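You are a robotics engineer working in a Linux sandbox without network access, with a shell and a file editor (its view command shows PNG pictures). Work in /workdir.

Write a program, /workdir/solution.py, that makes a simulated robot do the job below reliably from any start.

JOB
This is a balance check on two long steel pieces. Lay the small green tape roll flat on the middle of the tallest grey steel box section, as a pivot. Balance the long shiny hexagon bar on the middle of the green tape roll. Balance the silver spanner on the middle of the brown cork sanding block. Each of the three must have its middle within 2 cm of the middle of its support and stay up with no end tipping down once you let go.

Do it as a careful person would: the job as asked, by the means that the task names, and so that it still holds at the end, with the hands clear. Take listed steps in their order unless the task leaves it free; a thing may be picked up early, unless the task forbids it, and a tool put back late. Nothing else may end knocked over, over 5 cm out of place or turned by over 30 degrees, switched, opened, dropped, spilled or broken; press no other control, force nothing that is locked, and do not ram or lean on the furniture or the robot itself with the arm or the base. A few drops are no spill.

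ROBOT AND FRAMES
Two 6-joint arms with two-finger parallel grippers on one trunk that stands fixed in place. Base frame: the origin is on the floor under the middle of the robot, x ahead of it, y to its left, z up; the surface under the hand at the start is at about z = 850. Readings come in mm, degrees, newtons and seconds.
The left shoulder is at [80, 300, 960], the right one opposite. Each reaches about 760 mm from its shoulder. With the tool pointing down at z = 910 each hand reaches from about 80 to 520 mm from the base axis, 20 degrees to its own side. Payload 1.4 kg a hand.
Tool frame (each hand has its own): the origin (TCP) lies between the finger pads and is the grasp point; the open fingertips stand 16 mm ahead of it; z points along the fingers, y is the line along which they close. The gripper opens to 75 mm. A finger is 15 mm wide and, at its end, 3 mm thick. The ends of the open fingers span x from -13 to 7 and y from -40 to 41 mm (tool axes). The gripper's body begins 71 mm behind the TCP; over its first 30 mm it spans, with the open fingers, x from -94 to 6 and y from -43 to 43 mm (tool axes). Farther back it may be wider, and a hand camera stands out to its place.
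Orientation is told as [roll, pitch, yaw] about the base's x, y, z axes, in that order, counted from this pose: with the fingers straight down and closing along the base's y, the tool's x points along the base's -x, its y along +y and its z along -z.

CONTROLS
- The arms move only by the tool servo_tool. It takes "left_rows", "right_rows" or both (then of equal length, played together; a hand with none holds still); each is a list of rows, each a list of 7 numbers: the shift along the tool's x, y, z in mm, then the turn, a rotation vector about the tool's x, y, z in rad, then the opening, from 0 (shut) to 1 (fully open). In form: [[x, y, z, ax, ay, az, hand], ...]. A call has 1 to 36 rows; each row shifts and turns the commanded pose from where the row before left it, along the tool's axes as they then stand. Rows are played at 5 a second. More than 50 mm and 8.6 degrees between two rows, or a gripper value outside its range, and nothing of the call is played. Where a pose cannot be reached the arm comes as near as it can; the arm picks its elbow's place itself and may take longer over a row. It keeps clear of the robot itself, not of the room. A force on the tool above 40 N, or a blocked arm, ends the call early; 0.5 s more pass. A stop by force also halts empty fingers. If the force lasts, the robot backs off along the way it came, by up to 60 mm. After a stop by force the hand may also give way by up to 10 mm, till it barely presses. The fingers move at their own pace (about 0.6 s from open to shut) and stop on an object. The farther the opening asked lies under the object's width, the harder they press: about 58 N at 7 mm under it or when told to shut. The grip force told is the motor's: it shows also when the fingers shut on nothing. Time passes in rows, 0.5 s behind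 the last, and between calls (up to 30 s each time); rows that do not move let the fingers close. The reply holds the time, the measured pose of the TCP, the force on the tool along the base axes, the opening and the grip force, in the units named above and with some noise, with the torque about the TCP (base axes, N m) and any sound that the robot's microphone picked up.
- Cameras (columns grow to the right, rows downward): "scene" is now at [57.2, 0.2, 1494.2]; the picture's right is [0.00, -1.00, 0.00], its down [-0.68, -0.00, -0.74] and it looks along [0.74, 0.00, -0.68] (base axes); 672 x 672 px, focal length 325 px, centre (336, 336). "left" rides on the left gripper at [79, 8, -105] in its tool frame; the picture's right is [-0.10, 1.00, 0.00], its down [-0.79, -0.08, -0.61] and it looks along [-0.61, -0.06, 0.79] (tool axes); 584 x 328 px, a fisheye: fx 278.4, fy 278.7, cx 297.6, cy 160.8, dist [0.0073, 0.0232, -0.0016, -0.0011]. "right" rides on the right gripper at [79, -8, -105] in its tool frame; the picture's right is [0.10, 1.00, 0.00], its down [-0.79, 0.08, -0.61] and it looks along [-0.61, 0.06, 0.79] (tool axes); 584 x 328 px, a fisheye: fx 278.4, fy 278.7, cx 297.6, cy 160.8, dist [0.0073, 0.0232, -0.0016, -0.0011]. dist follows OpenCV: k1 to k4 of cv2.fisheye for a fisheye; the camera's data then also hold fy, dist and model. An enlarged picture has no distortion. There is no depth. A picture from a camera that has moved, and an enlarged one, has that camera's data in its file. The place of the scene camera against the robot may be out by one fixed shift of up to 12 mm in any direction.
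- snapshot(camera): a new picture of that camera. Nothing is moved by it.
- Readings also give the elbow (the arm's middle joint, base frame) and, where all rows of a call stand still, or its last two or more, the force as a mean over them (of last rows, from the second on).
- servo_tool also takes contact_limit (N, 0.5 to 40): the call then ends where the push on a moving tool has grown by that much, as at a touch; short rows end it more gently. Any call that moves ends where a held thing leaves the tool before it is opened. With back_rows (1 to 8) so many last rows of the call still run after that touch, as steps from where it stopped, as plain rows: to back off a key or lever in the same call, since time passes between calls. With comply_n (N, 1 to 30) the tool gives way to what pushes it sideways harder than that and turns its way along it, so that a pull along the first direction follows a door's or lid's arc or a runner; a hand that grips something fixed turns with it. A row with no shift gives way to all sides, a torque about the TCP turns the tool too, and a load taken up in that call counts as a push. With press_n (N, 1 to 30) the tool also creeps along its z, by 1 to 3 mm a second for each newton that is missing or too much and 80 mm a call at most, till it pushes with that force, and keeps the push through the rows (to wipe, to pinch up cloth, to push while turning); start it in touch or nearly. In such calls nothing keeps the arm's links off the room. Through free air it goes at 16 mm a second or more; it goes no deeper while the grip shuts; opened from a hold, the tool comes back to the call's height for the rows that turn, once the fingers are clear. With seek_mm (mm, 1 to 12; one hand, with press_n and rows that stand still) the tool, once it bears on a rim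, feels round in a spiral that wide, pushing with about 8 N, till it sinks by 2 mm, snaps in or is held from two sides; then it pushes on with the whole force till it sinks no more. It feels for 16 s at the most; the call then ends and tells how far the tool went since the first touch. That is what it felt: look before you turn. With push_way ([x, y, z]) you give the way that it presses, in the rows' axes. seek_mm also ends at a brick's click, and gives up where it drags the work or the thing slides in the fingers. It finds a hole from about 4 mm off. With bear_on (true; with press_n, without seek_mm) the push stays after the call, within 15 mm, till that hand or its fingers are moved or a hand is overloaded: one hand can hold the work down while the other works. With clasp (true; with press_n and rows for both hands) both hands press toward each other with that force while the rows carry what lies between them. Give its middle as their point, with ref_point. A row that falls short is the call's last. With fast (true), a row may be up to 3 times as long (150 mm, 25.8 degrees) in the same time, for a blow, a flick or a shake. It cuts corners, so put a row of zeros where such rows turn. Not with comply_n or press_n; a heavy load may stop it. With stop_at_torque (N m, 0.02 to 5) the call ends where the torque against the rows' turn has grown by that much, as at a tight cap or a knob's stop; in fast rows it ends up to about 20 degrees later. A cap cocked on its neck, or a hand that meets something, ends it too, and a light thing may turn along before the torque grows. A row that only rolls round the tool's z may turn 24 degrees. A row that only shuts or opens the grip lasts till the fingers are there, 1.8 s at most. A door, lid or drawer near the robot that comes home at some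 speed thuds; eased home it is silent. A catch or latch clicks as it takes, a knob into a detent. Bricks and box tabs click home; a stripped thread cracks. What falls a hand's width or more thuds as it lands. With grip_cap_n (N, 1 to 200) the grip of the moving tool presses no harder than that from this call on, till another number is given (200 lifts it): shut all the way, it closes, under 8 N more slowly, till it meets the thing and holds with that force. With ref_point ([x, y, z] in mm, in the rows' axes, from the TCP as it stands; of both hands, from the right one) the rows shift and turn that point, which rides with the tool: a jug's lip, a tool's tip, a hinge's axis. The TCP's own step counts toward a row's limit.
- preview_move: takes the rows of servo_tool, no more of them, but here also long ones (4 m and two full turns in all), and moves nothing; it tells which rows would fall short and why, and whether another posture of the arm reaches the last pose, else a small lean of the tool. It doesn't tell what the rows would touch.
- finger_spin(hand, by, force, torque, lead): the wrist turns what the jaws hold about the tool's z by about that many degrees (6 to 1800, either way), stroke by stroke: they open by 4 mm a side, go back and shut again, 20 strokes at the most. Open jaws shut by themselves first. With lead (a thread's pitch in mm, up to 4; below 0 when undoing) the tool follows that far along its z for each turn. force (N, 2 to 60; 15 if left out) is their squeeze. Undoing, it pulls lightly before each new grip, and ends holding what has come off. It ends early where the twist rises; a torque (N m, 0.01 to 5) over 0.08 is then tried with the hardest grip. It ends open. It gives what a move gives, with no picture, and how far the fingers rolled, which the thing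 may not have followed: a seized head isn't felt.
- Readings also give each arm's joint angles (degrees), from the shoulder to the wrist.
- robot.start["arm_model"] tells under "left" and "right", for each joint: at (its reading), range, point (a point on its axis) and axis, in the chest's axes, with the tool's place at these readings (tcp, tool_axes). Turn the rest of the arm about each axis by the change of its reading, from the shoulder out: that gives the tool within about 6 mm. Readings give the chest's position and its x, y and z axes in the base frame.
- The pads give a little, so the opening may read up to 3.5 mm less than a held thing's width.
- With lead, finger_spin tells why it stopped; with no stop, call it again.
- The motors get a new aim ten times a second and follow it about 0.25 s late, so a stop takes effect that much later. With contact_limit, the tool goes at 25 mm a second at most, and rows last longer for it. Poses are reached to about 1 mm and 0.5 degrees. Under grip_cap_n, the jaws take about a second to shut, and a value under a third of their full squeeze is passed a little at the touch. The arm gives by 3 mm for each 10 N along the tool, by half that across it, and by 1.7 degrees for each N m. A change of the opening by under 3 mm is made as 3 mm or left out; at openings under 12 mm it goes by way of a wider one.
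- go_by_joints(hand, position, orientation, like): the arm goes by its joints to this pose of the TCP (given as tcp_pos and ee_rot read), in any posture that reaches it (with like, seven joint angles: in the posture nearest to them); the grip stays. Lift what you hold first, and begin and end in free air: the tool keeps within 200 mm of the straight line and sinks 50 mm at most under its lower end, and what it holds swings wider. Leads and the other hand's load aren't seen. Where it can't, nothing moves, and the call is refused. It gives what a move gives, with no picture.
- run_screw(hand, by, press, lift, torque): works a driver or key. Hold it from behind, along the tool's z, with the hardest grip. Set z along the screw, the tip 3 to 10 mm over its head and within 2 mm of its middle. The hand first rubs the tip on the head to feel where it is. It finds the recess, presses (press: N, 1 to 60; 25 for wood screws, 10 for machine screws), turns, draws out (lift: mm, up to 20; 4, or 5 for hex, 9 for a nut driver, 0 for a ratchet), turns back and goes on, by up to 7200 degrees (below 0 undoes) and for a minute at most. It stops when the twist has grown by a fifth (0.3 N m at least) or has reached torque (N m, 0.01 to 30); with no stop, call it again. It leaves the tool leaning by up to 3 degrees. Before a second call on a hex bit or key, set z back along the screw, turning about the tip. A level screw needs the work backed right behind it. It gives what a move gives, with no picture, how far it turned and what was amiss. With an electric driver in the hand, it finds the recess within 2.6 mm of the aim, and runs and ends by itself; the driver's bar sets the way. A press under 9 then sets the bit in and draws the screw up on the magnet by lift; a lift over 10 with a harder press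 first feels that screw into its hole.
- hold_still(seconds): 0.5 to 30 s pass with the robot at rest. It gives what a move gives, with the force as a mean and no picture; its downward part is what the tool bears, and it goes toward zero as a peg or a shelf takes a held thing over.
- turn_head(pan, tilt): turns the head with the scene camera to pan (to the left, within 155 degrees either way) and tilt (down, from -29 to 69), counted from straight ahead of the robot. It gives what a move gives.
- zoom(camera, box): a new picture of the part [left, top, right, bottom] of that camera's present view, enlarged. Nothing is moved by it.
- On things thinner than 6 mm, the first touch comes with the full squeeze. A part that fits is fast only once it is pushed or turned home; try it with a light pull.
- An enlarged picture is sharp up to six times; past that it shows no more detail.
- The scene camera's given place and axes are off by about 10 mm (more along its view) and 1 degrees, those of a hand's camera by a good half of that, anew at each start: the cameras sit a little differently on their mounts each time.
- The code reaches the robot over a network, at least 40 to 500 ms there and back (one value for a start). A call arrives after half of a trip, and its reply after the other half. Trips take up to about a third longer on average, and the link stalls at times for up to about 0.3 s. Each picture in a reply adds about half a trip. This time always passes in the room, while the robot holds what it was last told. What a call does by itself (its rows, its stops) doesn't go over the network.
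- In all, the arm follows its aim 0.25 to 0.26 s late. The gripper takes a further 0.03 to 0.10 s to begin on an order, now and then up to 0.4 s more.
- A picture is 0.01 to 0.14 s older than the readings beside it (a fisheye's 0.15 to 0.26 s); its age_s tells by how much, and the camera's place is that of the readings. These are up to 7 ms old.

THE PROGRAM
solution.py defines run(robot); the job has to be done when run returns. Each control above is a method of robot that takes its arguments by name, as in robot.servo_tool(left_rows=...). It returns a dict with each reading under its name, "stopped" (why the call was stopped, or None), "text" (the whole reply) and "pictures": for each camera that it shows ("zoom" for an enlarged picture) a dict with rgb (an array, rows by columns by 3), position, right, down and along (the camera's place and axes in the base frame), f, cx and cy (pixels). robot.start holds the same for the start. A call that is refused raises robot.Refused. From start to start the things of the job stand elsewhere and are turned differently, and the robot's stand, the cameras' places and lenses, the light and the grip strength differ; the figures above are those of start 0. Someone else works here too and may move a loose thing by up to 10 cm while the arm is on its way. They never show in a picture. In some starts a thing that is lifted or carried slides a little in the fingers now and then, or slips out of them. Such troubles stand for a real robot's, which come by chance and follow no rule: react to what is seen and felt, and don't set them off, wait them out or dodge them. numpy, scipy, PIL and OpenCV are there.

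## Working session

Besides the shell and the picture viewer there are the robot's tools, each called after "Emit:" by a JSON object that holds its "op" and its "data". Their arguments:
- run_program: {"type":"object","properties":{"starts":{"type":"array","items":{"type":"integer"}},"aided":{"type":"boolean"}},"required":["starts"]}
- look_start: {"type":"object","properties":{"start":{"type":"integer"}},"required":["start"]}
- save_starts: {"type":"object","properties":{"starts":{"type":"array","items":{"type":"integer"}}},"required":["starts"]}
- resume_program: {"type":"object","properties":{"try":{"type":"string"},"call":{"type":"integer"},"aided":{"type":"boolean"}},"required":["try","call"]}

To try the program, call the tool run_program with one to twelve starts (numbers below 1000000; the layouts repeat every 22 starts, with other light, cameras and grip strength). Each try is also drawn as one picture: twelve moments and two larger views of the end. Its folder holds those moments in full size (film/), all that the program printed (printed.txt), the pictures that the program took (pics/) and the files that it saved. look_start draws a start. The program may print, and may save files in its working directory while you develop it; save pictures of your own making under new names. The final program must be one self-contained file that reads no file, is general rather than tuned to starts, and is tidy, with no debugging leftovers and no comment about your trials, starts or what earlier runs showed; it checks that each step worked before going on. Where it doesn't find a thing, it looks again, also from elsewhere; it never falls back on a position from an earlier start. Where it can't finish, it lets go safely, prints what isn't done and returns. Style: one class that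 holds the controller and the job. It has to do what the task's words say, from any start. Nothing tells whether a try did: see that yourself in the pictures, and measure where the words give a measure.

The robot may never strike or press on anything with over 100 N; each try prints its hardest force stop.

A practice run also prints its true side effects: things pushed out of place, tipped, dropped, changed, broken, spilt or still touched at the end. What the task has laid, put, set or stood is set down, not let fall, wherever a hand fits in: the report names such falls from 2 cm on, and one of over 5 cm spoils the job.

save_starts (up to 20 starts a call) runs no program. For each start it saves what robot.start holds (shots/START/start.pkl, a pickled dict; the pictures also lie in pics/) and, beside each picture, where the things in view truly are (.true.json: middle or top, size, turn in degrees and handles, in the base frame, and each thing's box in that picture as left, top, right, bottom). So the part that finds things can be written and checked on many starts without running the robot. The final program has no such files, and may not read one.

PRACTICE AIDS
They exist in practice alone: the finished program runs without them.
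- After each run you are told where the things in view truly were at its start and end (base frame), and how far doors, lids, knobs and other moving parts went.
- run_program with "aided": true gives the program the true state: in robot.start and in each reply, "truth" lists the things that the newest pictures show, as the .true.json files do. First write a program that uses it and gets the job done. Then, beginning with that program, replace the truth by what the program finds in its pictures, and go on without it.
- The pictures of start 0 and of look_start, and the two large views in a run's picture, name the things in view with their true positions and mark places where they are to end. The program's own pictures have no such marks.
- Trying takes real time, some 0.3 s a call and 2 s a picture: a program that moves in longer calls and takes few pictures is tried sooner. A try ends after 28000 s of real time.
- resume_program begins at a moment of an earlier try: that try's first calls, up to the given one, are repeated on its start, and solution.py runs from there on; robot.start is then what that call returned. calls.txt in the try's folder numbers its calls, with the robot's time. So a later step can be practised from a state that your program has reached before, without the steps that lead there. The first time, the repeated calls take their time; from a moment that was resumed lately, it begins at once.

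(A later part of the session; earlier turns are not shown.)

```bash
cd /workdir && ls -la && wc -l main.py job_part.py hooks_aid.py dev.py && cat main.py
```

```text
total 136
drwxr-xr-x  7 agent agent  4096 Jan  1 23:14 .
drwxr-xr-x 22 root  root   4096 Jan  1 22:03 ..
-rw-r--r--  1 agent agent  1312 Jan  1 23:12 dev.py
-rw-r--r--  1 agent agent  1895 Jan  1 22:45 dev_cal.py
-rw-r--r--  1 agent agent  4806 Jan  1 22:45 dev_cal2.py
-rw-r--r--  1 agent agent  2791 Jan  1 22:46 dev_cal3.py
-rw-r--r--  1 agent agent  1779 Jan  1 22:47 dev_cal4.py
-rw-r--r--  1 agent agent  2180 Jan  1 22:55 dev_cal5.py
-rw-r--r--  1 agent agent   973 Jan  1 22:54 dev_cal6.py
-rw-r--r--  1 agent agent   963 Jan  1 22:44 dev_fric.py
-rw-r--r--  1 agent agent   785 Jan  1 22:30 dev_list.py
-rw-r--r--  1 agent agent  1041 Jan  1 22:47 dev_t.py
-rw-r--r--  1 agent agent  5703 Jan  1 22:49 explore_base.py
-rw-r--r--  1 agent agent  4411 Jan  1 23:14 hooks_aid.py
-rw-r--r--  1 agent agent   835 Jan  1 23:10 hooks_cal.py
-rw-r--r--  1 agent agent  2728 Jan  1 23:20 job_part.py
-rw-r--r--  1 agent agent  3153 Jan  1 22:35 kin.py
-rw-r--r--  1 agent agent 32148 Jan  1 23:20 main.py
drwxr-xr-x  2 agent agent  4096 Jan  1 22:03 pics
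drwxr-xr-x 23 agent agent  4096 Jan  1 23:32 runs
drwxr-xr-x 42 agent agent  4096 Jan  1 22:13 shots
-rw-r--r--  1 agent agent   692 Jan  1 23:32 solution.py
drwxr-xr-x  3 agent agent  4096 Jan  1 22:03 start0
drwxr-xr-x  2 agent agent  4096 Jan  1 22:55 view
  596 main.py
   57 job_part.py
   63 hooks_aid.py
   19 dev.py
  735 total
"""Balance check: tape roll on the tall box section, hexagon bar on the tape, spanner on the cork block.

Lengths are in mm and angles in degrees. A tool pose is (x, y, z, azimuth, tilt): the fingers close
along a level line and lean forward by the tilt. A thing's place is (x, y, z, yaw) of its middle.
"""
from itertools import product
from types import SimpleNamespace as Record

import cv2
import numpy as np
from scipy.spatial import cKDTree
from scipy.spatial.transform import Rotation

TAPE, BOX, BAR, SPANNER, CORK = "tape roll", "tall box section", "hexagon bar", "spanner", "cork block"
STEPS = ((TAPE, BOX), (BAR, TAPE), (SPANNER, CORK))
SIZE = {TAPE: (62, 62, 19), BOX: (150, 50, 80), BAR: (240, 15, 15), SPANNER: (174, 30, 9), CORK: (110, 62, 30)}
# gap: opening on the way in and out; width: opening that shows a hold; tips: fingertips above the
# thing's underside; shifts: how far short of its middle it may be taken.
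GRIP = {
    TAPE: Record(gap=75, width=(54, 66), force=25, tips=4.0, shifts=(0,)),
    BAR: Record(gap=40, width=(10, 19), force=200, tips=0.0, shifts=(0, 12, 24)),
    SPANNER: Record(gap=40, width=(7, 19), force=200, tips=0.0, shifts=(0,)),
}

TABLE = 850.0
SIDE = {"left": 1, "right": -1}
JOINTS = (0, 1, 3, 4, 5, 6)
FULL_GAP = 75.0
FINGERTIP = np.array([0.0, 0.0, 16.0])
TOOL_DOWN = np.diag([-1.0, 1.0, -1.0])
UP = np.array([0.0, 0.0, 1.0, 0.0, 0.0])
HOVER = 30.0
MAP_CORNER, MAP_SHAPE = np.array([220.0, -760.0]), (800, 1560)

# Unknown errors: a mount (shift, turn) for each head pan; a mount, joint zeros and a base for each arm.
HEAD_PANS, HEAD_TILT = (-30, 30, 0), 50
SLOT = {0: 0, -30: 6, 30: 12, "left": 18, "right": 36}
DEGREE = np.pi / 180
ERROR_SPREAD = np.array(
    [10, 10, 15, DEGREE, DEGREE, DEGREE] + 2 * ([5] * 3 + [0.5 * DEGREE] * 3)
    + 2 * ([5, 5, 10] + [0.7 * DEGREE] * 3 + [1.5 * DEGREE] * 5 + [4 * DEGREE] + [5] * 3 + [0.4 * DEGREE] * 3))
# Bearing and distance from the arm's base, height, azimuth and tilt (left arm; mirrored for the right).
CALIBRATION_POSES = ((5, 400, 1000, -45, 18), (0, 330, 1000, 0, 25), (-20, 380, 1000, -25, 35),
                     (-30, 450, 990, 30, 25), (-40, 480, 1000, -40, 25), (-25, 420, 1000, -90, 22),
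                     (-25, 360, 985, -10, 6), (0, 430, 1000, 35, 25))


# ---------------------------------------------------------------- geometry

def tool_axes(pose):
    """Rotation matrices of tool poses."""
    azimuth, tilt = np.radians(pose[..., 3]), np.radians(pose[..., 4])
    z = np.stack([np.cos(azimuth) * np.sin(tilt), np.sin(azimuth) * np.sin(tilt), -np.cos(tilt)], -1)
    y = np.stack([-np.sin(azimuth), np.cos(azimuth), np.zeros_like(azimuth)], -1)
    return np.stack([np.cross(y, z), y, z], -1)


def turn(vector):
    return Rotation.from_rotvec(vector).as_matrix()


def heading(degrees):
    angle = np.radians(degrees)
    return np.stack([np.cos(angle), np.sin(angle), np.zeros_like(angle)], -1)


def put(points, place):
    """Points of a thing's own frame in the base frame, for one place or many."""
    place = np.asarray(place, float)[..., None, :]
    return (place[..., :3] + points[:, :1] * heading(place[..., 3]) + points[:, 1:2] * heading(place[..., 3] + 90)
            + points[:, 2:] * [0, 0, 1])


def lattice(*axes):
    return np.stack(np.meshgrid(*axes, indexing="ij"), -1).reshape(-1, len(axes)).astype(float)


def body_points(name):
    """Points that fill a thing, in its own frame."""
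    points = lattice(*(np.linspace(-side / 2, side / 2, int(side / 7) + 2) for side in SIZE[name]))
    return points[np.hypot(points[:, 0], points[:, 1]) < SIZE[name][0] / 2 + 1] if name == TAPE else points


def hand_spheres(gap):
    """Spheres (x, y, z, radius) in the tool frame that cover fingers, body, camera and wrist."""
    fingers = [(x, side * (gap / 2 + out), z, radius) for side in (-1, 1)
               for x, out, z, radius in ((0, 1, 10, 5), (-5, 5, -6, 11), (-15, 10, -25, 17), (-30, 16, -50, 26))]
    body = [(x, y, -90, 26) for x in (-72, -44, -16) for y in (-22, 22)]
    rest = [(25, 0, -112, 12), (50, 0, -110, 12), (80, 0, -107, 20), (-44, 0, -130, 42), (-44, 0, -175, 50)]
    return np.array(fingers + body + rest, float)


def load_spheres(name, hold, tilt):
    """Spheres in the tool frame that cover a thing held level, with its middle at hold."""
    length, width, height = SIZE[name]
    if name == TAPE:
        points, radius = (length - height) / 2 * heading(np.arange(0, 360, 45)), height / 2
    else:
        points, radius = lattice(np.linspace(8 - length / 2, length / 2 - 8, 13), [0], [0]), 10
    return np.c_[hold + points @ tool_axes(np.array([0, 0, 0, 0, tilt])), np.full(len(points), radius)]


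def planned_hold(name, tilt, shift):
    """The thing's middle in the tool frame when it is taken with this tilt, so far short of its middle."""
    height = SIZE[name][2]
    tips = np.array([0.4 * height * np.tan(np.radians(tilt)) - shift, 0, GRIP[name].tips - height / 2])
    return FINGERTIP - tips @ tool_axes(np.array([0, 0, 0, 0, tilt]))


def holding_pose(place, tilt, hold):
    """Tool poses that bring the point hold of the tool to these places, with the yaw as azimuth."""
    pose = np.concatenate([place, np.full_like(place[..., :1], tilt)], -1)
    pose[..., :3] -= tool_axes(pose) @ hold
    return pose


def watching_pose(pose):
    """A pose behind and above a working pose, from which the hand's camera sees the whole spot."""
    back = np.concatenate([-70 * heading(pose[..., 3]), np.zeros_like(pose[..., :2])], -1)
    return pose + back + 75 * UP


def arm_geometry(start, hand):
    """Link lengths and joint ranges from the robot's own arm model."""
    model = start["arm_model"][hand]
    points, axes = np.array(model["point"]) + start["chest position"], np.array(model["axis"], float)
    wrist = points[6] + axes[6] * ((points[5] - points[6]) @ axes[6])
    upper, fore = points[3] - points[1], points[4] - points[3]
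    lengths = np.linalg.norm([upper, fore, wrist - points[4]], axis=1)
    return Record(points=points, axes=axes, at=np.array(model["at"]), limit=np.array(model["range"])[:, 1],
                  base=np.r_[points[0, :2], points[1, 2]], offset=np.linalg.norm((points[1] - points[0])[:2]),
                  lengths=lengths, bend=model["at"][3] - np.degrees(np.arccos(upper @ fore / lengths[0] / lengths[1])),
                  wrist=np.array(model["tool_axes"]) @ (wrist - model["tcp"] - start["chest position"]))


# ---------------------------------------------------------------- cameras

def twist_at(view, errors):
    twist = view.basis @ errors
    return view.eye + twist[:3], turn(twist[3:])


def corrected(view, errors):
    """The view with its camera where the calibration says that it truly is."""
    eye, rotation = twist_at(view, errors)
    return Record(**{**vars(view), "eye": eye, "axes": view.axes @ rotation.T})


def project(view, points):
    """Pixels (column, row) at which a view shows points."""
    local = (points - view.eye) @ view.axes.T
    if view.dist is None:
        return local[..., :2] / np.maximum(local[..., 2:], 1e-3) * view.focal + view.centre
    radius = np.hypot(local[..., 0], local[..., 1]) + 1e-9
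    angle = np.arctan2(radius, local[..., 2])
    scale = angle * np.polyval([*view.dist[::-1], 1], angle * angle) / radius
    return local[..., :2] * scale[..., None] * view.focal + view.centre


def from_above(views, z=TABLE, pitch=1):
    """Map of the level plane at z (rows along x, columns along y) and the mask of what the views cover."""
    rows, columns = MAP_SHAPE[0] // pitch, MAP_SHAPE[1] // pitch
    points = lattice(MAP_CORNER[0] + pitch * np.arange(rows), MAP_CORNER[1] + pitch * np.arange(columns), [z])
    picture, seen = np.zeros((rows, columns, 3), np.uint8), np.zeros((rows, columns), bool)
    for view in views:
        pixels = project(view, points).reshape(rows, columns, 2).astype(np.float32)
        part = cv2.remap(view.open, pixels, None, cv2.INTER_LINEAR) > 0.99
        picture[part] = cv2.remap(view.rgb, pixels, None, cv2.INTER_LINEAR)[part]
        seen |= part
    return picture, seen


def blur(image, sigma):
    return cv2.GaussianBlur(image, (0, 0), sigma)


def texture(picture):
    """Fine pattern of a map, freed of brightness and glare."""
    grey = np.log(cv2.cvtColor(picture, cv2.COLOR_RGB2GRAY).astype(np.float32) + 20)
    band = blur(grey, 1.3) - blur(grey, 4)
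    return np.tanh(band / (2 * np.sqrt(blur(band * band, 12)) + 0.01))


def match_patches(first, second, usable, reach, step):
    """Table points of one texture map and the points of another where the same patch is found."""
    half, pairs = 18, []
    edge = half + reach
    usable = cv2.erode(usable.astype(np.uint8), np.ones((2 * half + 5,) * 2, np.uint8))
    for i, j in product(range(edge, MAP_SHAPE[0] - edge, step), range(edge, MAP_SHAPE[1] - edge, step)):
        if not usable[i, j]:
            continue
        fit = cv2.matchTemplate(second[i - edge:i + edge + 1, j - edge:j + edge + 1],
                                first[i - half:i + half + 1, j - half:j + half + 1], cv2.TM_CCOEFF_NORMED)
        _, peak, _, (b, a) = cv2.minMaxLoc(fit)
        if peak < 0.5 or not (0 < a < 2 * reach and 0 < b < 2 * reach):
            continue
        near = fit[a - 1:a + 2, b - 1:b + 2]
        mixed = (near[0, 2] + near[2, 0] - near[0, 0] - near[2, 2]) / 4
        bend = np.array([[2 * peak - near[0, 1] - near[2, 1], mixed], [mixed, 2 * peak - near[1, 0] - near[1, 2]]])
        weak, strong = np.linalg.eigvalsh(bend)
        if weak > 0.2 * strong:
            fine = np.linalg.solve(bend, [(near[2, 1] - near[0, 1]) / 2, (near[1, 2] - near[1, 0]) / 2])
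            pairs.append([[i, j], fine + [i + a - reach, j + b - reach]])
    pairs = np.reshape(pairs, (-1, 2, 2)) + MAP_CORNER
    return np.concatenate([pairs, np.full((len(pairs), 2, 1), TABLE)], -1)


def table_hits(view, rays, errors):
    """Where rays of a view meet the table, and how that changes with the errors."""
    eye, rotation = twist_at(view, errors)
    rays = rays @ rotation.T
    rays = rays * (TABLE - eye[2]) / rays[:, 2:]
    motion = np.concatenate([np.broadcast_to(np.eye(3), (len(rays), 3, 3)), np.cross(np.eye(3), rays[:, None])], 1)
    slope = motion[..., :2] - motion[..., 2:] * (rays[:, None, :2] / rays[:, None, 2:])
    return (eye + rays)[:, :2], slope.transpose(0, 2, 1) @ view.basis


def solve_errors(links, errors, scales):
    """Errors under which linked rays meet on the table, and the number of links that hold in each view."""
    for scale in np.repeat(scales, 4):
        normal, gradient, held = np.diag(ERROR_SPREAD ** -2), errors / ERROR_SPREAD ** 2, []
        for first, second in links:
            (a, slope_a), (b, slope_b) = table_hits(*first, errors), table_hits(*second, errors)
            weight = (1 + ((a - b) ** 2).sum(1) / scale ** 2) ** -2
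            held.append(int((weight > 0.25).sum()))
            weight = np.repeat(weight, 2) * 20 / (20 + weight.sum()) / max(1, scale / 3) ** 2
            slope = (slope_a - slope_b).reshape(-1, len(errors))
            normal += slope.T @ (slope * weight[:, None])
            gradient += slope.T @ ((a - b).ravel() * weight)
        errors = errors - np.linalg.solve(normal, gradient)
    return errors, held


def standing_points(front, others):
    """Points above the table, from the parallax between the head's front views and its turned views."""
    eye, pitch = front[0].eye, 2
    picture, seen = from_above(front)
    pattern = texture(picture)[::pitch, ::pitch]
    maps = [(views[0].eye, texture(picture), part) for views in others for picture, part in [from_above(views)]]
    grid = np.stack(np.meshgrid(np.arange(0, MAP_SHAPE[1], pitch), np.arange(0, MAP_SHAPE[0], pitch)), -1)
    ratios, costs = np.arange(0, 1.3, 0.02), []
    for ratio in ratios:
        total, count = np.zeros_like(pattern), np.zeros_like(pattern)
        for other_eye, other, part in maps:
            source = (grid + ratio * (eye - other_eye)[1::-1]).astype(np.float32)
            covered = cv2.remap(part.astype(np.float32), source, None, cv2.INTER_NEAREST)
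            total += covered * (cv2.remap(other, source, None, cv2.INTER_LINEAR) - pattern) ** 2
            count += covered
        costs.append((blur(total, 2.5) + 0.02) / (blur(count * pattern ** 2, 2.5) + 0.02))
    costs = np.array(costs)
    best, ratio = costs.min(0), ratios[costs.argmin(0)]
    sure = seen[::pitch, ::pitch] & (best < 0.45) & (best < 0.5 * costs[:2].min(0))
    shadow = np.c_[grid[sure][:, ::-1] + MAP_CORNER, np.full(sure.sum(), TABLE)]
    points = shadow + (eye - shadow) * (ratio[sure] / (1 + ratio[sure]))[:, None]
    return points[cKDTree(points).query_ball_point(points, 10, return_length=True) >= 20]


# ---------------------------------------------------------------- controller and job

class BalanceCheck:
    """Calibrates cameras and arms on the table's pattern, then carries out and checks each step."""

    def __init__(self, robot):
        self.robot = robot
        self.state = robot.start
        self.arms = {hand: arm_geometry(robot.start, hand) for hand in SIDE}
        self.errors = np.zeros(len(ERROR_SPREAD))
        self.gap = dict.fromkeys(SIDE, FULL_GAP)
        self.places = {}
        self.clutter = np.empty((0, 3))
        self.load = None
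        self.head_view = None

    # ------------------------------------------------------------ where the arms are

    def arm_basis(self, hand, point):
        """How the errors of an arm shift and turn a point that rides on its hand."""
        arm, slot = self.arms[hand], SLOT[hand]
< truncated lines 310-367 >
...polar(hand, goal), count + 1))

    def play(self, hand, rows, **options):
        """Play rows with the present opening; a force stop or a lost load is a setback."""
        rows = [[*map(float, row), self.gap[hand] / FULL_GAP] for row in rows]
        self.state = self.robot.servo_tool(**{hand + "_rows": rows}, **options)
        if self.load and self.load.hand == hand and not self.holds(hand, self.load.name):
            name, self.load = self.load.name, None
            raise RuntimeError(f"the {name} left the fingers")
        if self.state["stopped"]:
            raise RuntimeError(f"the {hand} arm was stopped: {self.state['stopped']}")

    def holds(self, hand, name):
        least, most = GRIP[name].width
        return least < self.state[hand + "_opening"] < most

    def move(self, hand, goal, step=35, rest=0):
        """One move by the difference between the tool's pose and the goal."""
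        start, (_, axes, told) = self.pose(hand), self.tool(hand)
        lean = Rotation.from_matrix(tool_axes(start).T @ axes).as_rotvec()
        length = np.linalg.norm(np.diff(self.path(hand, start, goal, 8)[:, :3], axis=0), axis=1).sum()
        angle = np.linalg.norm(goal[3:] - start[3:]) + np.degrees(np.linalg.norm(lean))
        count = int(max(min(length / step, 33), angle / 7.5)) + 1
        poses = self.path(hand, start, goal, count)
        frames = tool_axes(poses) @ turn(np.linspace(lean, 0, count + 1)) @ axes.T @ told
        shifts = np.einsum("nij,ni->nj", frames[:-1], np.diff(poses[:, :3], axis=0))
        turns = Rotation.from_matrix(frames[:-1].transpose(0, 2, 1) @ frames[1:]).as_rotvec()
        self.play(hand, np.r_[np.c_[shifts, turns], np.zeros((rest, 6))])

    def settle(self, hand, goal, tolerance, step=35):
        """Move to a pose and repeat the remainder, as joint friction leaves the tool short of it."""
        for _ in range(2 if tolerance > 10 else 7):
            self.move(hand, goal, step)
            miss = self.pose(hand) - goal
            if np.linalg.norm(miss[:3]) < tolerance and np.abs(miss[3:]).max() < tolerance / 2:
                return
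        if np.linalg.norm(miss[:3]) > tolerance + 12:
            raise RuntimeError(f"the {hand} arm does not reach its pose")

    def lower(self, hand, goal, beyond):
        """Sink in small steps until the tool is stopped (True) or is so far beyond the goal (False)."""
        lag, last = 0.0, self.pose(hand)
        for _ in range(30):
            height = last[2] - goal[2]
            if height < 0.7 - beyond:
                return False
            drop = min(np.clip(height / 2, 2.5, 8), height + beyond + 0.5)
            steer = 0.7 if height > 4 and lag < 3 else 0.0
            self.move(hand, last + steer * (goal - last) * (1 - UP) - drop * UP, step=4)
            now = self.pose(hand)
            lag = lag + drop if last[2] - now[2] < 0.25 * drop else 0.0
            last = now
            if lag > (7 if height < 5 else 18):
                return True
        return True

    def set_gap(self, hand, gap, **options):
        self.gap[hand] = gap
        self.play(hand, np.zeros((4, 6)), **options)

    # ------------------------------------------------------------ planning

    def obstacles(self, *ignored):
        things = [put(body_points(name), place) for name, place in self.places.items() if name not in ignored]
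        return cKDTree(np.concatenate([self.clutter, *things]))

    def strain(self, hand, poses, spheres, obstacles, room):
        """Cost of poses: it grows near the end of the reach and with less than so much room."""
        centres = poses[..., None, :3] + spheres[:, :3] @ np.swapaxes(tool_axes(poses), -1, -2)
        clear = (obstacles.query(centres, distance_upper_bound=50 + room)[0] - spheres[:, 3]).min(-1)
        reach = self.reach_margin(hand, poses)
        return ((np.maximum(room - clear, 0) / 8) ** 2 + (np.maximum(15 - reach, 0) / 8) ** 2
                + 100 * (clear < 0) + 100 * (reach < 2) + 5 * np.maximum(-reach, 0))

    def best_route(self, hand, routes):
        """Of routes, each a cost and a list of corners, the corners of the one with the least strain."""
        start, spheres = self.pose(hand), hand_spheres(max(self.gap[hand], self.state[hand + "_opening"]))
        if self.load:
            spheres = np.r_[spheres, load_spheres(self.load.name, self.load.hold, self.load.tilt)]
        obstacles = self.obstacles(self.load and self.load.name)

        def total(route):
            cost, corners = route
            legs = np.array([self.path(hand, a, b, 16)[1:] for a, b in zip([start, *corners], corners)])
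            strain = self.strain(hand, legs, spheres, obstacles, 35)
            return cost + strain.mean() + strain.max() / 2

        return min(routes, key=total)[1]

    def travel(self, hand, goal, tolerance):
        """Go to a pose on the lowest way that leaves room around the hand and its load."""
        start, routes = self.pose(hand), []
        for rise, pulls in product((0, 35, 70, 105), product((0, 60, 130), repeat=2)):
            height = max(start[2], goal[2]) + rise
            corners = [self.cartesian(hand, self.polar(hand, end) * (1 - UP) + [0, -pull, height, 0, 0])
                       for end, pull in zip((start, goal), pulls)]
            routes.append((rise / 100 + sum(pulls) / 300, [*corners, goal]))
        for corner in self.best_route(hand, routes)[:-1]:
            if min(np.abs(corner - end).max() for end in (self.pose(hand), goal)) > 8:
                self.settle(hand, corner, 12)
        self.settle(hand, goal, tolerance)

    def lift(self, hand):
        """Raise the load; where something hangs over it, draw it out low first."""
        low = self.pose(hand) + 16 * UP
        routes = [(0, [low + 20 * UP])]
        for way, length in product((180, 90, -90), (60, 110)):
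            aside = low + np.r_[length * heading(low[3] + way), 0, 0]
            routes.append((6 + length / 100, [low, aside, aside + 25 * UP]))
        for corner in self.best_route(hand, routes):
            self.settle(hand, corner, 7, step=10)

    def park(self, hand):
        """Fold an arm to its side, out of the head's sight of the table."""
        goal = self.own_side(hand, (70, 260, 1000, 70, 15))
        if np.abs(self.pose(hand) - goal).max() > 40:
            self.travel(hand, goal, 20)

    def station_cost(self, grip, places, tilt, obstacles, loaded):
        """Cost of coming to each of these places, empty or loaded, with the yaw as the tool's azimuth."""
        work, spheres = holding_pose(places, tilt, grip.hold), hand_spheres(GRIP[grip.name].gap)
        if loaded:
            spheres = np.r_[spheres, load_spheres(grip.name, grip.hold, grip.tilt)]
        poses = np.stack([work, work + HOVER * UP, watching_pose(work)])
        askew = work[:, 3] - self.polar(grip.hand, work)[:, 0]
        return self.strain(grip.hand, poses, spheres, obstacles, 25).max(0) + (askew / 40) ** 2

    def grips(self, name):
        """All ways to hold a thing, with what each costs."""
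        for hand, tilt, shift in product(SIDE, range(15, 46, 3), GRIP[name].shifts):
            if tilt <= 39 or name == TAPE or shift > 20:
                cost = ((tilt - 20) / 12) ** 2 + (shift / 12) ** 2
                yield Record(name=name, hand=hand, tilt=tilt, shift=shift, hold=planned_hold(name, tilt, shift)), cost

    def best_station(self, grip, places, obstacles, loaded):
        """The cheapest of these places for a grip: its cost, the place and the tool's tilt there."""
        options = []
        for extra in (0, 5) if loaded else (0,):
            cost = self.station_cost(grip, places, grip.tilt + extra, obstacles, loaded)
            options.append((cost.min() + (extra / 2.5) ** 2, places[cost.argmin()], grip.tilt + extra))
        return min(options, key=lambda option: option[0])

    def takes(self, name):
        """A thing's place with each azimuth from which it can be taken."""
        x, y, z, yaw = self.places[name]
        azimuths = np.arange(-110, 111, 5) if name == TAPE else (yaw + np.array([0, 180]) + 180) % 360 - 180
        return lattice([x], [y], [z], azimuths)

    def seats(self, name, support):
        """A thing's place on the middle of its support, at each azimuth."""
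        x, y, z, _ = self.places[support]
        return lattice([x], [y], [z + (SIZE[support][2] + SIZE[name][2]) / 2], np.arange(-110, 111, 5))

    def table_spots(self, name):
        """Places on the table, amid the things that are known to stand on it."""
        known = np.array(list(self.places.values()))
        low, high = known[:, :2].min(0), known[:, :2].max(0)
        return lattice(np.arange(low[0] + 25, high[0] + 26, 45), np.arange(low[1], high[1], 45),
                       [TABLE + SIZE[name][2] / 2], np.arange(-60, 61, 20))

    def plan(self, name, support):
        """A grip, where to take the thing, and its goal: the seat, or a spot where the other hand takes over."""
        around, beside = self.obstacles(name), self.obstacles(name, support)
        options = []
        for grip, cost in self.grips(name):
            take_cost, take, _ = self.best_station(grip, self.takes(name), around, False)
            seat_cost = self.best_station(grip, self.seats(name, support), beside, True)[0] if support else 0
            options.append(Record(grip=grip, take=take, first=cost + take_cost, second=cost + seat_cost,
                                  direct=cost + take_cost + seat_cost))
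        best = min(options, key=lambda option: option.direct)
        if support and best.direct < 40:
            return best.grip, best.take, None
        spots = self.table_spots(name)
        options = [option for option in options if option.grip.shift == 0 and option.grip.tilt % 2]
        costs = np.array([self.station_cost(option.grip, spots, option.grip.tilt, around, True) for option in options])
        first = costs + [[option.first] for option in options]
        total = first.min(0) + (costs + [[option.second] for option in options]).min(0)
        if support and best.direct < min(total.min() + 30, 100):
            return best.grip, best.take, None
        if total.min() > 100:
            raise RuntimeError(f"no way was found to move the {name}")
        best = options[first[:, total.argmin()].argmin()]
        return best.grip, best.take, spots[total.argmin()]

    # ------------------------------------------------------------ pictures and calibration

    def view(self, picture, owner):
        """A picture with its camera's data; the owner is a hand or the head's pan."""
        eye, axes = np.array(picture["position"], float), np.array([picture[k] for k in ("right", "down", "along")])
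        rgb = np.ascontiguousarray(picture["rgb"], np.uint8)
        basis = self.arm_basis(owner, eye) if owner in SIDE else np.zeros((6, len(self.errors)))
        for slot in {SLOT[owner], SLOT[owner if owner in SIDE else 0]}:
            basis[:, slot:slot + 6] = np.kron(np.eye(2), axes.T)
        view = Record(rgb=rgb, eye=eye, axes=axes, basis=basis, dist=picture.get("dist"),
                      focal=np.array([picture["f"], picture.get("fy", picture["f"])]),
                      centre=np.array([picture["cx"], picture["cy"]]), open=np.ones(rgb.shape[:2], np.float32))
        if owner in SIDE:
            view.open[rgb.max(2) == 0] = 0
            position, _, told = self.tool(owner)
            for x, y, z, radius in hand_spheres(self.state[owner + "_opening"])[:14]:
                centre = self.state[owner + "_tcp_pos"] + told @ [x, y, z]
                size = view.focal[0] * (radius + 6) / np.linalg.norm(centre - eye)
                cv2.circle(view.open, project(view, centre).astype(int).tolist(), int(size), 0, -1)
        return view

    def hand_view(self, hand):
        self.state = self.robot.hold_still(seconds=0.5)
        return self.view(self.robot.snapshot(camera=hand)["pictures"][hand], hand)

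    def turn_head(self, pan):
        self.state = self.robot.turn_head(pan=pan, tilt=HEAD_TILT)
        self.state = self.robot.hold_still(seconds=0.5)
        self.head_view = self.view(self.robot.snapshot(camera="scene")["pictures"]["scene"], pan)

    def zoom(self, point, span, pan=0):
        """An enlarged picture from the head, about so wide around a point."""
        view = corrected(self.head_view, self.errors)
        size = view.rgb.shape[0]
        half = min(view.focal[0] * span / 2 / ((point - view.eye) @ view.axes[2]), size / 2)
        middle = np.clip(project(view, np.asarray(point, float)), half, size - half)
        box = [int(value) for value in (*(middle - half), *(middle + half))]
        return self.view(self.robot.zoom(camera="scene", box=box)["pictures"]["zoom"], pan)

    def table_views(self, pan=0):
        middles = (-430, 470, 20) if pan == 0 else (np.sign(pan) * 450, -np.sign(pan) * 70)
        return [self.zoom([560, y, TABLE], 640 if pan == 0 else 720, pan) for y in middles]

    def calibrate(self):
        """Find the errors of cameras and arms by matching the table's pattern between many views."""
        for hand in SIDE:
            self.settle(hand, self.pose(hand) * (1 - UP) + [0, 0, TABLE + 100, 0, 0], 12)
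            self.settle(hand, self.pose(hand) + [0, 0, 50, 0, 15], 12)
            self.settle(hand, self.own_side(hand, (70, 260, 1000, 70, 15)), 20)
        groups = []
        for pan in HEAD_PANS:
            self.turn_head(pan)
            groups.append(self.table_views(pan))
        front = groups.pop()
        for hand in SIDE:
            for polar in CALIBRATION_POSES:
                self.settle(hand, self.own_side(hand, polar), 25, step=45)
                groups.append([self.hand_view(hand)])
            self.settle(hand, self.own_side(hand, (70, 260, 1000, 70, 15)), 20)
        self.fit_errors(front, groups)
        return front, groups

    def fit_errors(self, front, groups):
        for reach, step, scales in ((48, 24, (24, 12, 6, 3)), (10, 14, (4, 2))):
            picture, seen = from_above([corrected(view, self.errors) for view in front])
            pattern, links = texture(picture), []
            for views in groups:
                picture, part = from_above([corrected(view, self.errors) for view in views])
                eye = views[0].eye
                rows, columns = np.ogrid[:MAP_SHAPE[0], :MAP_SHAPE[1]]
                steep = np.hypot(rows + MAP_CORNER[0] - eye[0], columns + MAP_CORNER[1] - eye[1]) < 2 * (eye[2] - TABLE)
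                pairs = match_patches(texture(picture), pattern, part & seen & steep, reach, step)
                links.append([(view, (points - origin) @ rotation)
                              for view, points in zip((views[0], front[0]), pairs.transpose(1, 0, 2))
                              for origin, rotation in [twist_at(view, self.errors)]])
            self.errors, held = solve_errors(links, self.errors, scales)
        return links, held
```

```bash
cd /workdir && cat job_part.py && cat hooks_aid.py && cat dev.py
```

```text
    # ------------------------------------------------------------ taking and leaving

    def take(self, grip, azimuth):
        """Pick a thing up, checking its place with the hand's camera on the way in."""
        hand, name = grip.hand, grip.name
        offset = 0 if name == TAPE else azimuth - self.places[name][3]

        def work():
            x, y, z, yaw = self.places[name]
            return holding_pose(np.array([x, y, z, azimuth if name == TAPE else yaw + offset]), grip.tilt, grip.hold)

        self.gap[hand] = GRIP[name].gap
        self.travel(hand, watching_pose(work()), 15)
        self.confirm(hand, name)
        self.settle(hand, work() + HOVER * UP, 4, step=20)
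        self.confirm(hand, name)
        self.lower(hand, work(), 0 if GRIP[name].tips else 6)
        if self.pose(hand)[2] > work()[2] + 7:
            raise RuntimeError(f"the fingers did not get down beside the {name}")
        self.set_gap(hand, 0, grip_cap_n=GRIP[name].force)
        if not self.holds(hand, name):
            raise RuntimeError(f"the fingers did not close on the {name}")
        position, axes, _ = self.tool(hand)
        self.load = Record(hand=hand, name=name, tilt=grip.tilt,
                           hold=(self.places[name][:3] - position) @ axes * [1, 0, 1])
        self.lift(hand)

    def leave(self, support, spot=None):
        """Set the held thing down on the middle of its support, or on a spot of the table."""
        load, hand = self.load, self.load.hand
        places = self.seats(load.name, support) if support else spot[None]
        _, place, tilt = self.best_station(load, places, self.obstacles(load.name, support), True)

        def work():
            middle = self.seats(load.name, support)[0, :3] if support else place[:3]
            return holding_pose(np.r_[middle, place[3]], tilt, load.hold)

        self.travel(hand, watching_pose(work()) if support else work() + HOVER * UP, 15)
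        if support:
            self.confirm(hand, support)
        self.settle(hand, work() + HOVER * UP, 4, step=20)
        if support:
            self.confirm(hand, support)
        if not self.lower(hand, work(), 10):
            raise RuntimeError(f"nothing was felt under the {load.name}")
        self.release()

    def release(self):
        """Ease off, open the fingers and draw them out upward."""
        load, hand = self.load, self.load.hand
        self.move(hand, self.pose(hand) + 5 * UP)
        position, axes, _ = self.tool(hand)
        self.places[load.name] = np.r_[position + axes @ load.hold, self.pose(hand)[3]]
        self.load = None
        self.set_gap(hand, GRIP[load.name].gap)
        self.settle(hand, self.pose(hand) + (HOVER + 10) * UP, 12, step=8)

import pickle, time, traceback
NAMES={TAPE:'insulating tape',BOX:'tall box section',BAR:'hexagon bar',SPANNER:'spanner',CORK:'sanding block'}
import builtins,io
BUF=io.StringIO()
def print(*a,**k): builtins.print(*a,**k,file=BUF)
class Spy:
    def __init__(s,robot):
        s.r=robot; s.log=[('start',{},robot.start)]; s.start=robot.start; s.Refused=robot.Refused; s.tag=''; s.T={}; s.note(robot.start)
    def note(s,rep):
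        for t in rep.get('truth') or []: s.T[t['name']]=t
    def __getattr__(s,n):
        def call(**k):
            rep=getattr(s.r,n)(**k); s.note(rep); s.log.append((n,dict(k,tag=s.tag),rep)); return rep
        return call
def gauge(picture):
    g=blur(cv2.cvtColor(picture,cv2.COLOR_RGB2GRAY).astype(np.float32),1); T=np.ones((41,41),np.float32); cv2.circle(T,(20,20),14,0,-1)
    r=cv2.matchTemplate(g,T,cv2.TM_CCOEFF_NORMED); pk=np.argwhere((r==cv2.dilate(r,np.ones((31,31))))&(r>0.75))+20+MAP_CORNER
    pk=pk[(pk[:,0]<960)&(pk[:,0]>560)]; tr=np.round(pk/50)*50
    return cv2.estimateAffinePartial2D(tr.astype(np.float32),pk.astype(np.float32),ransacReprojThreshold=2)[0]
class Aided(BalanceCheck):
    def true(s,n):
        t=s.robot.T[NAMES[n]]; c=t['centre']; return np.r_[s.M@[c[0],c[1],1],c[2]+(0.5 if n in(TAPE,SPANNER) else 0),t['yaw']+np.degrees(np.arctan2(s.M[1,0],s.M[0,0]))]
    def keep(s,kind,name,views,hand=None):
        s.shots.append(dict(kind=kind,name=name,views=[vars(v) for v in views],hand=hand,load=s.load and vars(s.load),tool=hand and s.tool(hand),true={n:s.true(n) for n in NAMES},tilt={n:s.robot.T[NAMES[n]]['tilt'] for n in NAMES}))
    def confirm(s,hand,name):
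        s.keep('hand',name,[s.hand_view(hand)],hand); new=s.true(name); d=np.linalg.norm(new[:2]-s.places[name][:2]); s.places[name]=new
        if s.load:
            p,a,_=s.tool(hand); print('   inhand',s.load.name,np.round((s.true(s.load.name)[:3]-p)@a-s.load.hold,1),s.robot.T[NAMES[s.load.name]]['tilt'],s.state[hand+'_opening'])
        if d>10: raise RuntimeError(f'{name} moved {d:.0f}')
    def survey(s):
        s.keep('scene',None,s.table_views()); s.places={n:s.true(n) for n in NAMES}
    def fit_errors(s,front,groups):
        pickle.dump(([vars(v) for v in front],[[vars(v) for v in g] for g in groups]),open('cal.pkl','wb'))
        r=super().fit_errors(front,groups); np.save('err.npy',s.errors); return r
    def lower(s,hand,goal,beyond):
        s.robot.tag='lower'; n=len(s.robot.log); r=super().lower(hand,goal,beyond); s.robot.tag=''
        print('   lower',r,np.round(s.pose(hand)-goal,1),'n',len(s.robot.log)-n,'Fz',[x[2][hand+'_contact_force'][2] for x in s.robot.log[-5:]]); return r
def run(robot):
    spy=Spy(robot); job=Aided(spy); job.shots=[]; out=[]
    try:
        front,groups=job.calibrate(); F=[corrected(v,job.errors) for v in front]; job.M=gauge(from_above(F)[0])
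        job.survey(); P=standing_points(F,[[corrected(v,job.errors) for v in g] for g in groups[:2]])
        P=P[cKDTree(P).query_ball_point(P,14,return_length=True)>=70]
        P=P[(job.obstacles().query(P)[0]>25)&(P[:,0]>560)]; P=np.unique(np.round(P/8),axis=0)*8; job.clutter=np.r_[P,P[P[:,2]>950]+[0,0,100]]
        for name,support in STEPS:
            for attempt in range(4):
                try:
                    grip,take,spot=job.plan(name,support); print(name,grip.hand,'tilt',grip.tilt,'shift',grip.shift,'az',round(take[3]),'spot',spot)
                    job.take(grip,take[3]); job.leave(None if spot is not None else support,spot)
                except RuntimeError as e:
                    print('SETBACK',e); out.append(str(e)[:60])
                    if job.load:
                        job.leave(support)
                    else:
                        job.set_gap(grip.hand,max(job.gap[grip.hand],GRIP[name].gap)); job.settle(grip.hand,job.pose(grip.hand)+40*UP,12)
                job.park(grip.hand); job.survey()
                d=job.places[name]-job.seats(name,support)[0]; print('  result',np.round(d[:3],1))
                if np.linalg.norm(d[:3])<15: out.append(round(float(np.linalg.norm(d[:2])),1)); break
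    except Exception: print(traceback.format_exc()); out.append('CRASH')
    finally:
        pickle.dump([(n,k,{a:b for a,b in r.items() if a!='pictures'}) for n,k,r in spy.log],open('log.pkl','wb')); pickle.dump(job.shots,open('shots.pkl','wb'))
        open('out.txt','w').write(BUF.getvalue()); builtins.print(out)
from main import *
import main,pickle,glob,json,time,os
from kin import truth
NAMES={TAPE:'insulating tape',BOX:'tall box section',BAR:'hexagon bar',SPANNER:'spanner',CORK:'sanding block'}
def load(d,refit=False):
    log=pickle.load(open(d+'/log.pkl','rb')); job=BalanceCheck(Record(start=log[0][2]))
    f,g=pickle.load(open(d+'/cal.pkl','rb')); front=[Record(**v) for v in f]; groups=[[Record(**v) for v in x] for x in g]
    if refit or not os.path.exists(d+'/err.npy'):
        job.links,job.held=job.fit_errors(front,groups); np.save(d+'/err.npy',job.errors)
    job.errors=np.load(d+'/err.npy'); job.n=int(d.split('start')[-1]); job.T=truth(job.n%22)
    return job,front,groups,log
def gauge(picture):
    """affine true->map from the hole grid"""
    g=blur(cv2.cvtColor(picture,cv2.COLOR_RGB2GRAY).astype(np.float32),1); T=np.ones((41,41),np.float32); cv2.circle(T,(20,20),14,0,-1)
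    r=cv2.matchTemplate(g,T,cv2.TM_CCOEFF_NORMED); pk=np.argwhere((r==cv2.dilate(r,np.ones((31,31))))&(r>0.8))+20+MAP_CORNER
    pk=pk[(pk[:,0]<960)&(pk[:,0]>560)]; tr=np.round(pk/50)*50
    M,inl=cv2.estimateAffinePartial2D(tr.astype(np.float32),pk.astype(np.float32),ransacReprojThreshold=2)
    return M,int(inl.sum())
def show(name,img): cv2.imwrite('/workdir/view/'+name+'.png',np.ascontiguousarray(img[...,::-1]))
```

```bash
cd /workdir && sed -n 305,372p main.py; ls runs; ls runs/010_start115; ls view | head -50
```

```text
    def cartesian(self, hand, polar):
        flat = self.arms[hand].base[:2] + polar[..., 1:2] * heading(polar[..., 0])[..., :2]
        return np.concatenate([flat, polar[..., 2:]], -1)

    def own_side(self, hand, polar):
        """A pose given in polar form for the left arm, mirrored for the right one."""
        return self.cartesian(hand, np.array(polar, float) * [SIDE[hand], 1, 1, SIDE[hand], 1])

    def reach_margin(self, hand, poses):
        """How far poses are from the end of the arm's reach (mm) or of a joint's range (degrees)."""
        arm, axes = self.arms[hand], tool_axes(poses)
        upper, fore, last = arm.lengths
        wrist = poses[..., :3] + axes @ arm.wrist - arm.base - self.errors[SLOT[hand] + 12:SLOT[hand] + 15]
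        radius = np.hypot(wrist[..., 0], wrist[..., 1])
        outward = wrist * [1, 1, 0] / radius[..., None]
        pitch = np.arctan2((axes[..., 2] * outward).sum(-1), axes[..., 2, 2]) % (2 * np.pi)
        across = np.sin(pitch)[..., None] * [0, 0, 1] - np.cos(pitch)[..., None] * outward
        roll = np.arccos(np.clip(-(axes[..., 0] * across).sum(-1), -1, 1))
        ahead, above = radius - arm.offset - last * np.sin(pitch), wrist[..., 2] - last * np.cos(pitch)
        span = np.hypot(ahead, above)
        elbow = np.arccos(np.clip((span ** 2 - upper ** 2 - fore ** 2) / (2 * upper * fore), -1, 1))
        shoulder = np.arctan2(ahead, above) - np.arctan2(fore * np.sin(elbow), upper + fore * np.cos(elbow))
        return np.minimum.reduce([upper + fore - span, arm.limit[3] - 25 - arm.bend - np.degrees(elbow),
                                  arm.limit[4] - np.abs(np.degrees(pitch - shoulder - elbow) - arm.bend),
                                  arm.limit[6] - 10 - np.degrees(roll)])

    # ------------------------------------------------------------ moving

    def path(self, hand, start, goal, count):
        """Poses from start to goal on an arc about the arm's base."""
        return self.cartesian(hand, np.linspace(self.polar(hand, start), self.polar(hand, goal), count + 1))

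    def play(self, hand, rows, **options):
        """Play rows with the present opening; a force stop or a lost load is a setback."""
        rows = [[*map(float, row), self.gap[hand] / FULL_GAP] for row in rows]
        self.state = self.robot.servo_tool(**{hand + "_rows": rows}, **options)
        if self.load and self.load.hand == hand and not self.holds(hand, self.load.name):
            name, self.load = self.load.name, None
            raise RuntimeError(f"the {name} left the fingers")
        if self.state["stopped"]:
            raise RuntimeError(f"the {hand} arm was stopped: {self.state['stopped']}")

    def holds(self, hand, name):
        least, most = GRIP[name].width
        return least < self.state[hand + "_opening"] < most

    def move(self, hand, goal, step=35, rest=0):
        """One move by the difference between the tool's pose and the goal."""
        start, (_, axes, told) = self.pose(hand), self.tool(hand)
        lean = Rotation.from_matrix(tool_axes(start).T @ axes).as_rotvec()
        length = np.linalg.norm(np.diff(self.path(hand, start, goal, 8)[:, :3], axis=0), axis=1).sum()
        angle = np.linalg.norm(goal[3:] - start[3:]) + np.degrees(np.linalg.norm(lean))
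        count = int(max(min(length / step, 33), angle / 7.5)) + 1
        poses = self.path(hand, start, goal, count)
        frames = tool_axes(poses) @ turn(np.linspace(lean, 0, count + 1)) @ axes.T @ told
        shifts = np.einsum("nij,ni->nj", frames[:-1], np.diff(poses[:, :3], axis=0))
        turns = Rotation.from_matrix(frames[:-1].transpose(0, 2, 1) @ frames[1:]).as_rotvec()
        self.play(hand, np.r_[np.c_[shifts, turns], np.zeros((rest, 6))])

    def settle(self, hand, goal, tolerance, step=35):
        """Move to a pose and repeat the remainder, as joint friction leaves the tool short of it."""
        for _ in range(2 if tolerance > 10 else 7):
            self.move(hand, goal, step)
            miss = self.pose(hand) - goal
            if np.linalg.norm(miss[:3]) < tolerance and np.abs(miss[3:]).max() < tolerance / 2:
                return
        if np.linalg.norm(miss[:3]) > tolerance + 12:
003_start0
004_start0
005_start0
006_start0
007_start0
008_start110
008_start111
009_start112
009_start113
009_start114
010_start115
010_start116
010_start117
010_start118
010_start119
010_start120
010_start121
010_start122
010_start123
010_start135
011_start115
cal.pkl
calls.txt
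err.npy
film
film.png
log.pkl
out.txt
pics
printed.txt
shots.pkl
solution.py
a.png
b.png
c.png
m0.png
m1.png
m2.png
m3.png
views5.pkl
views7.pkl
x5.npy
```

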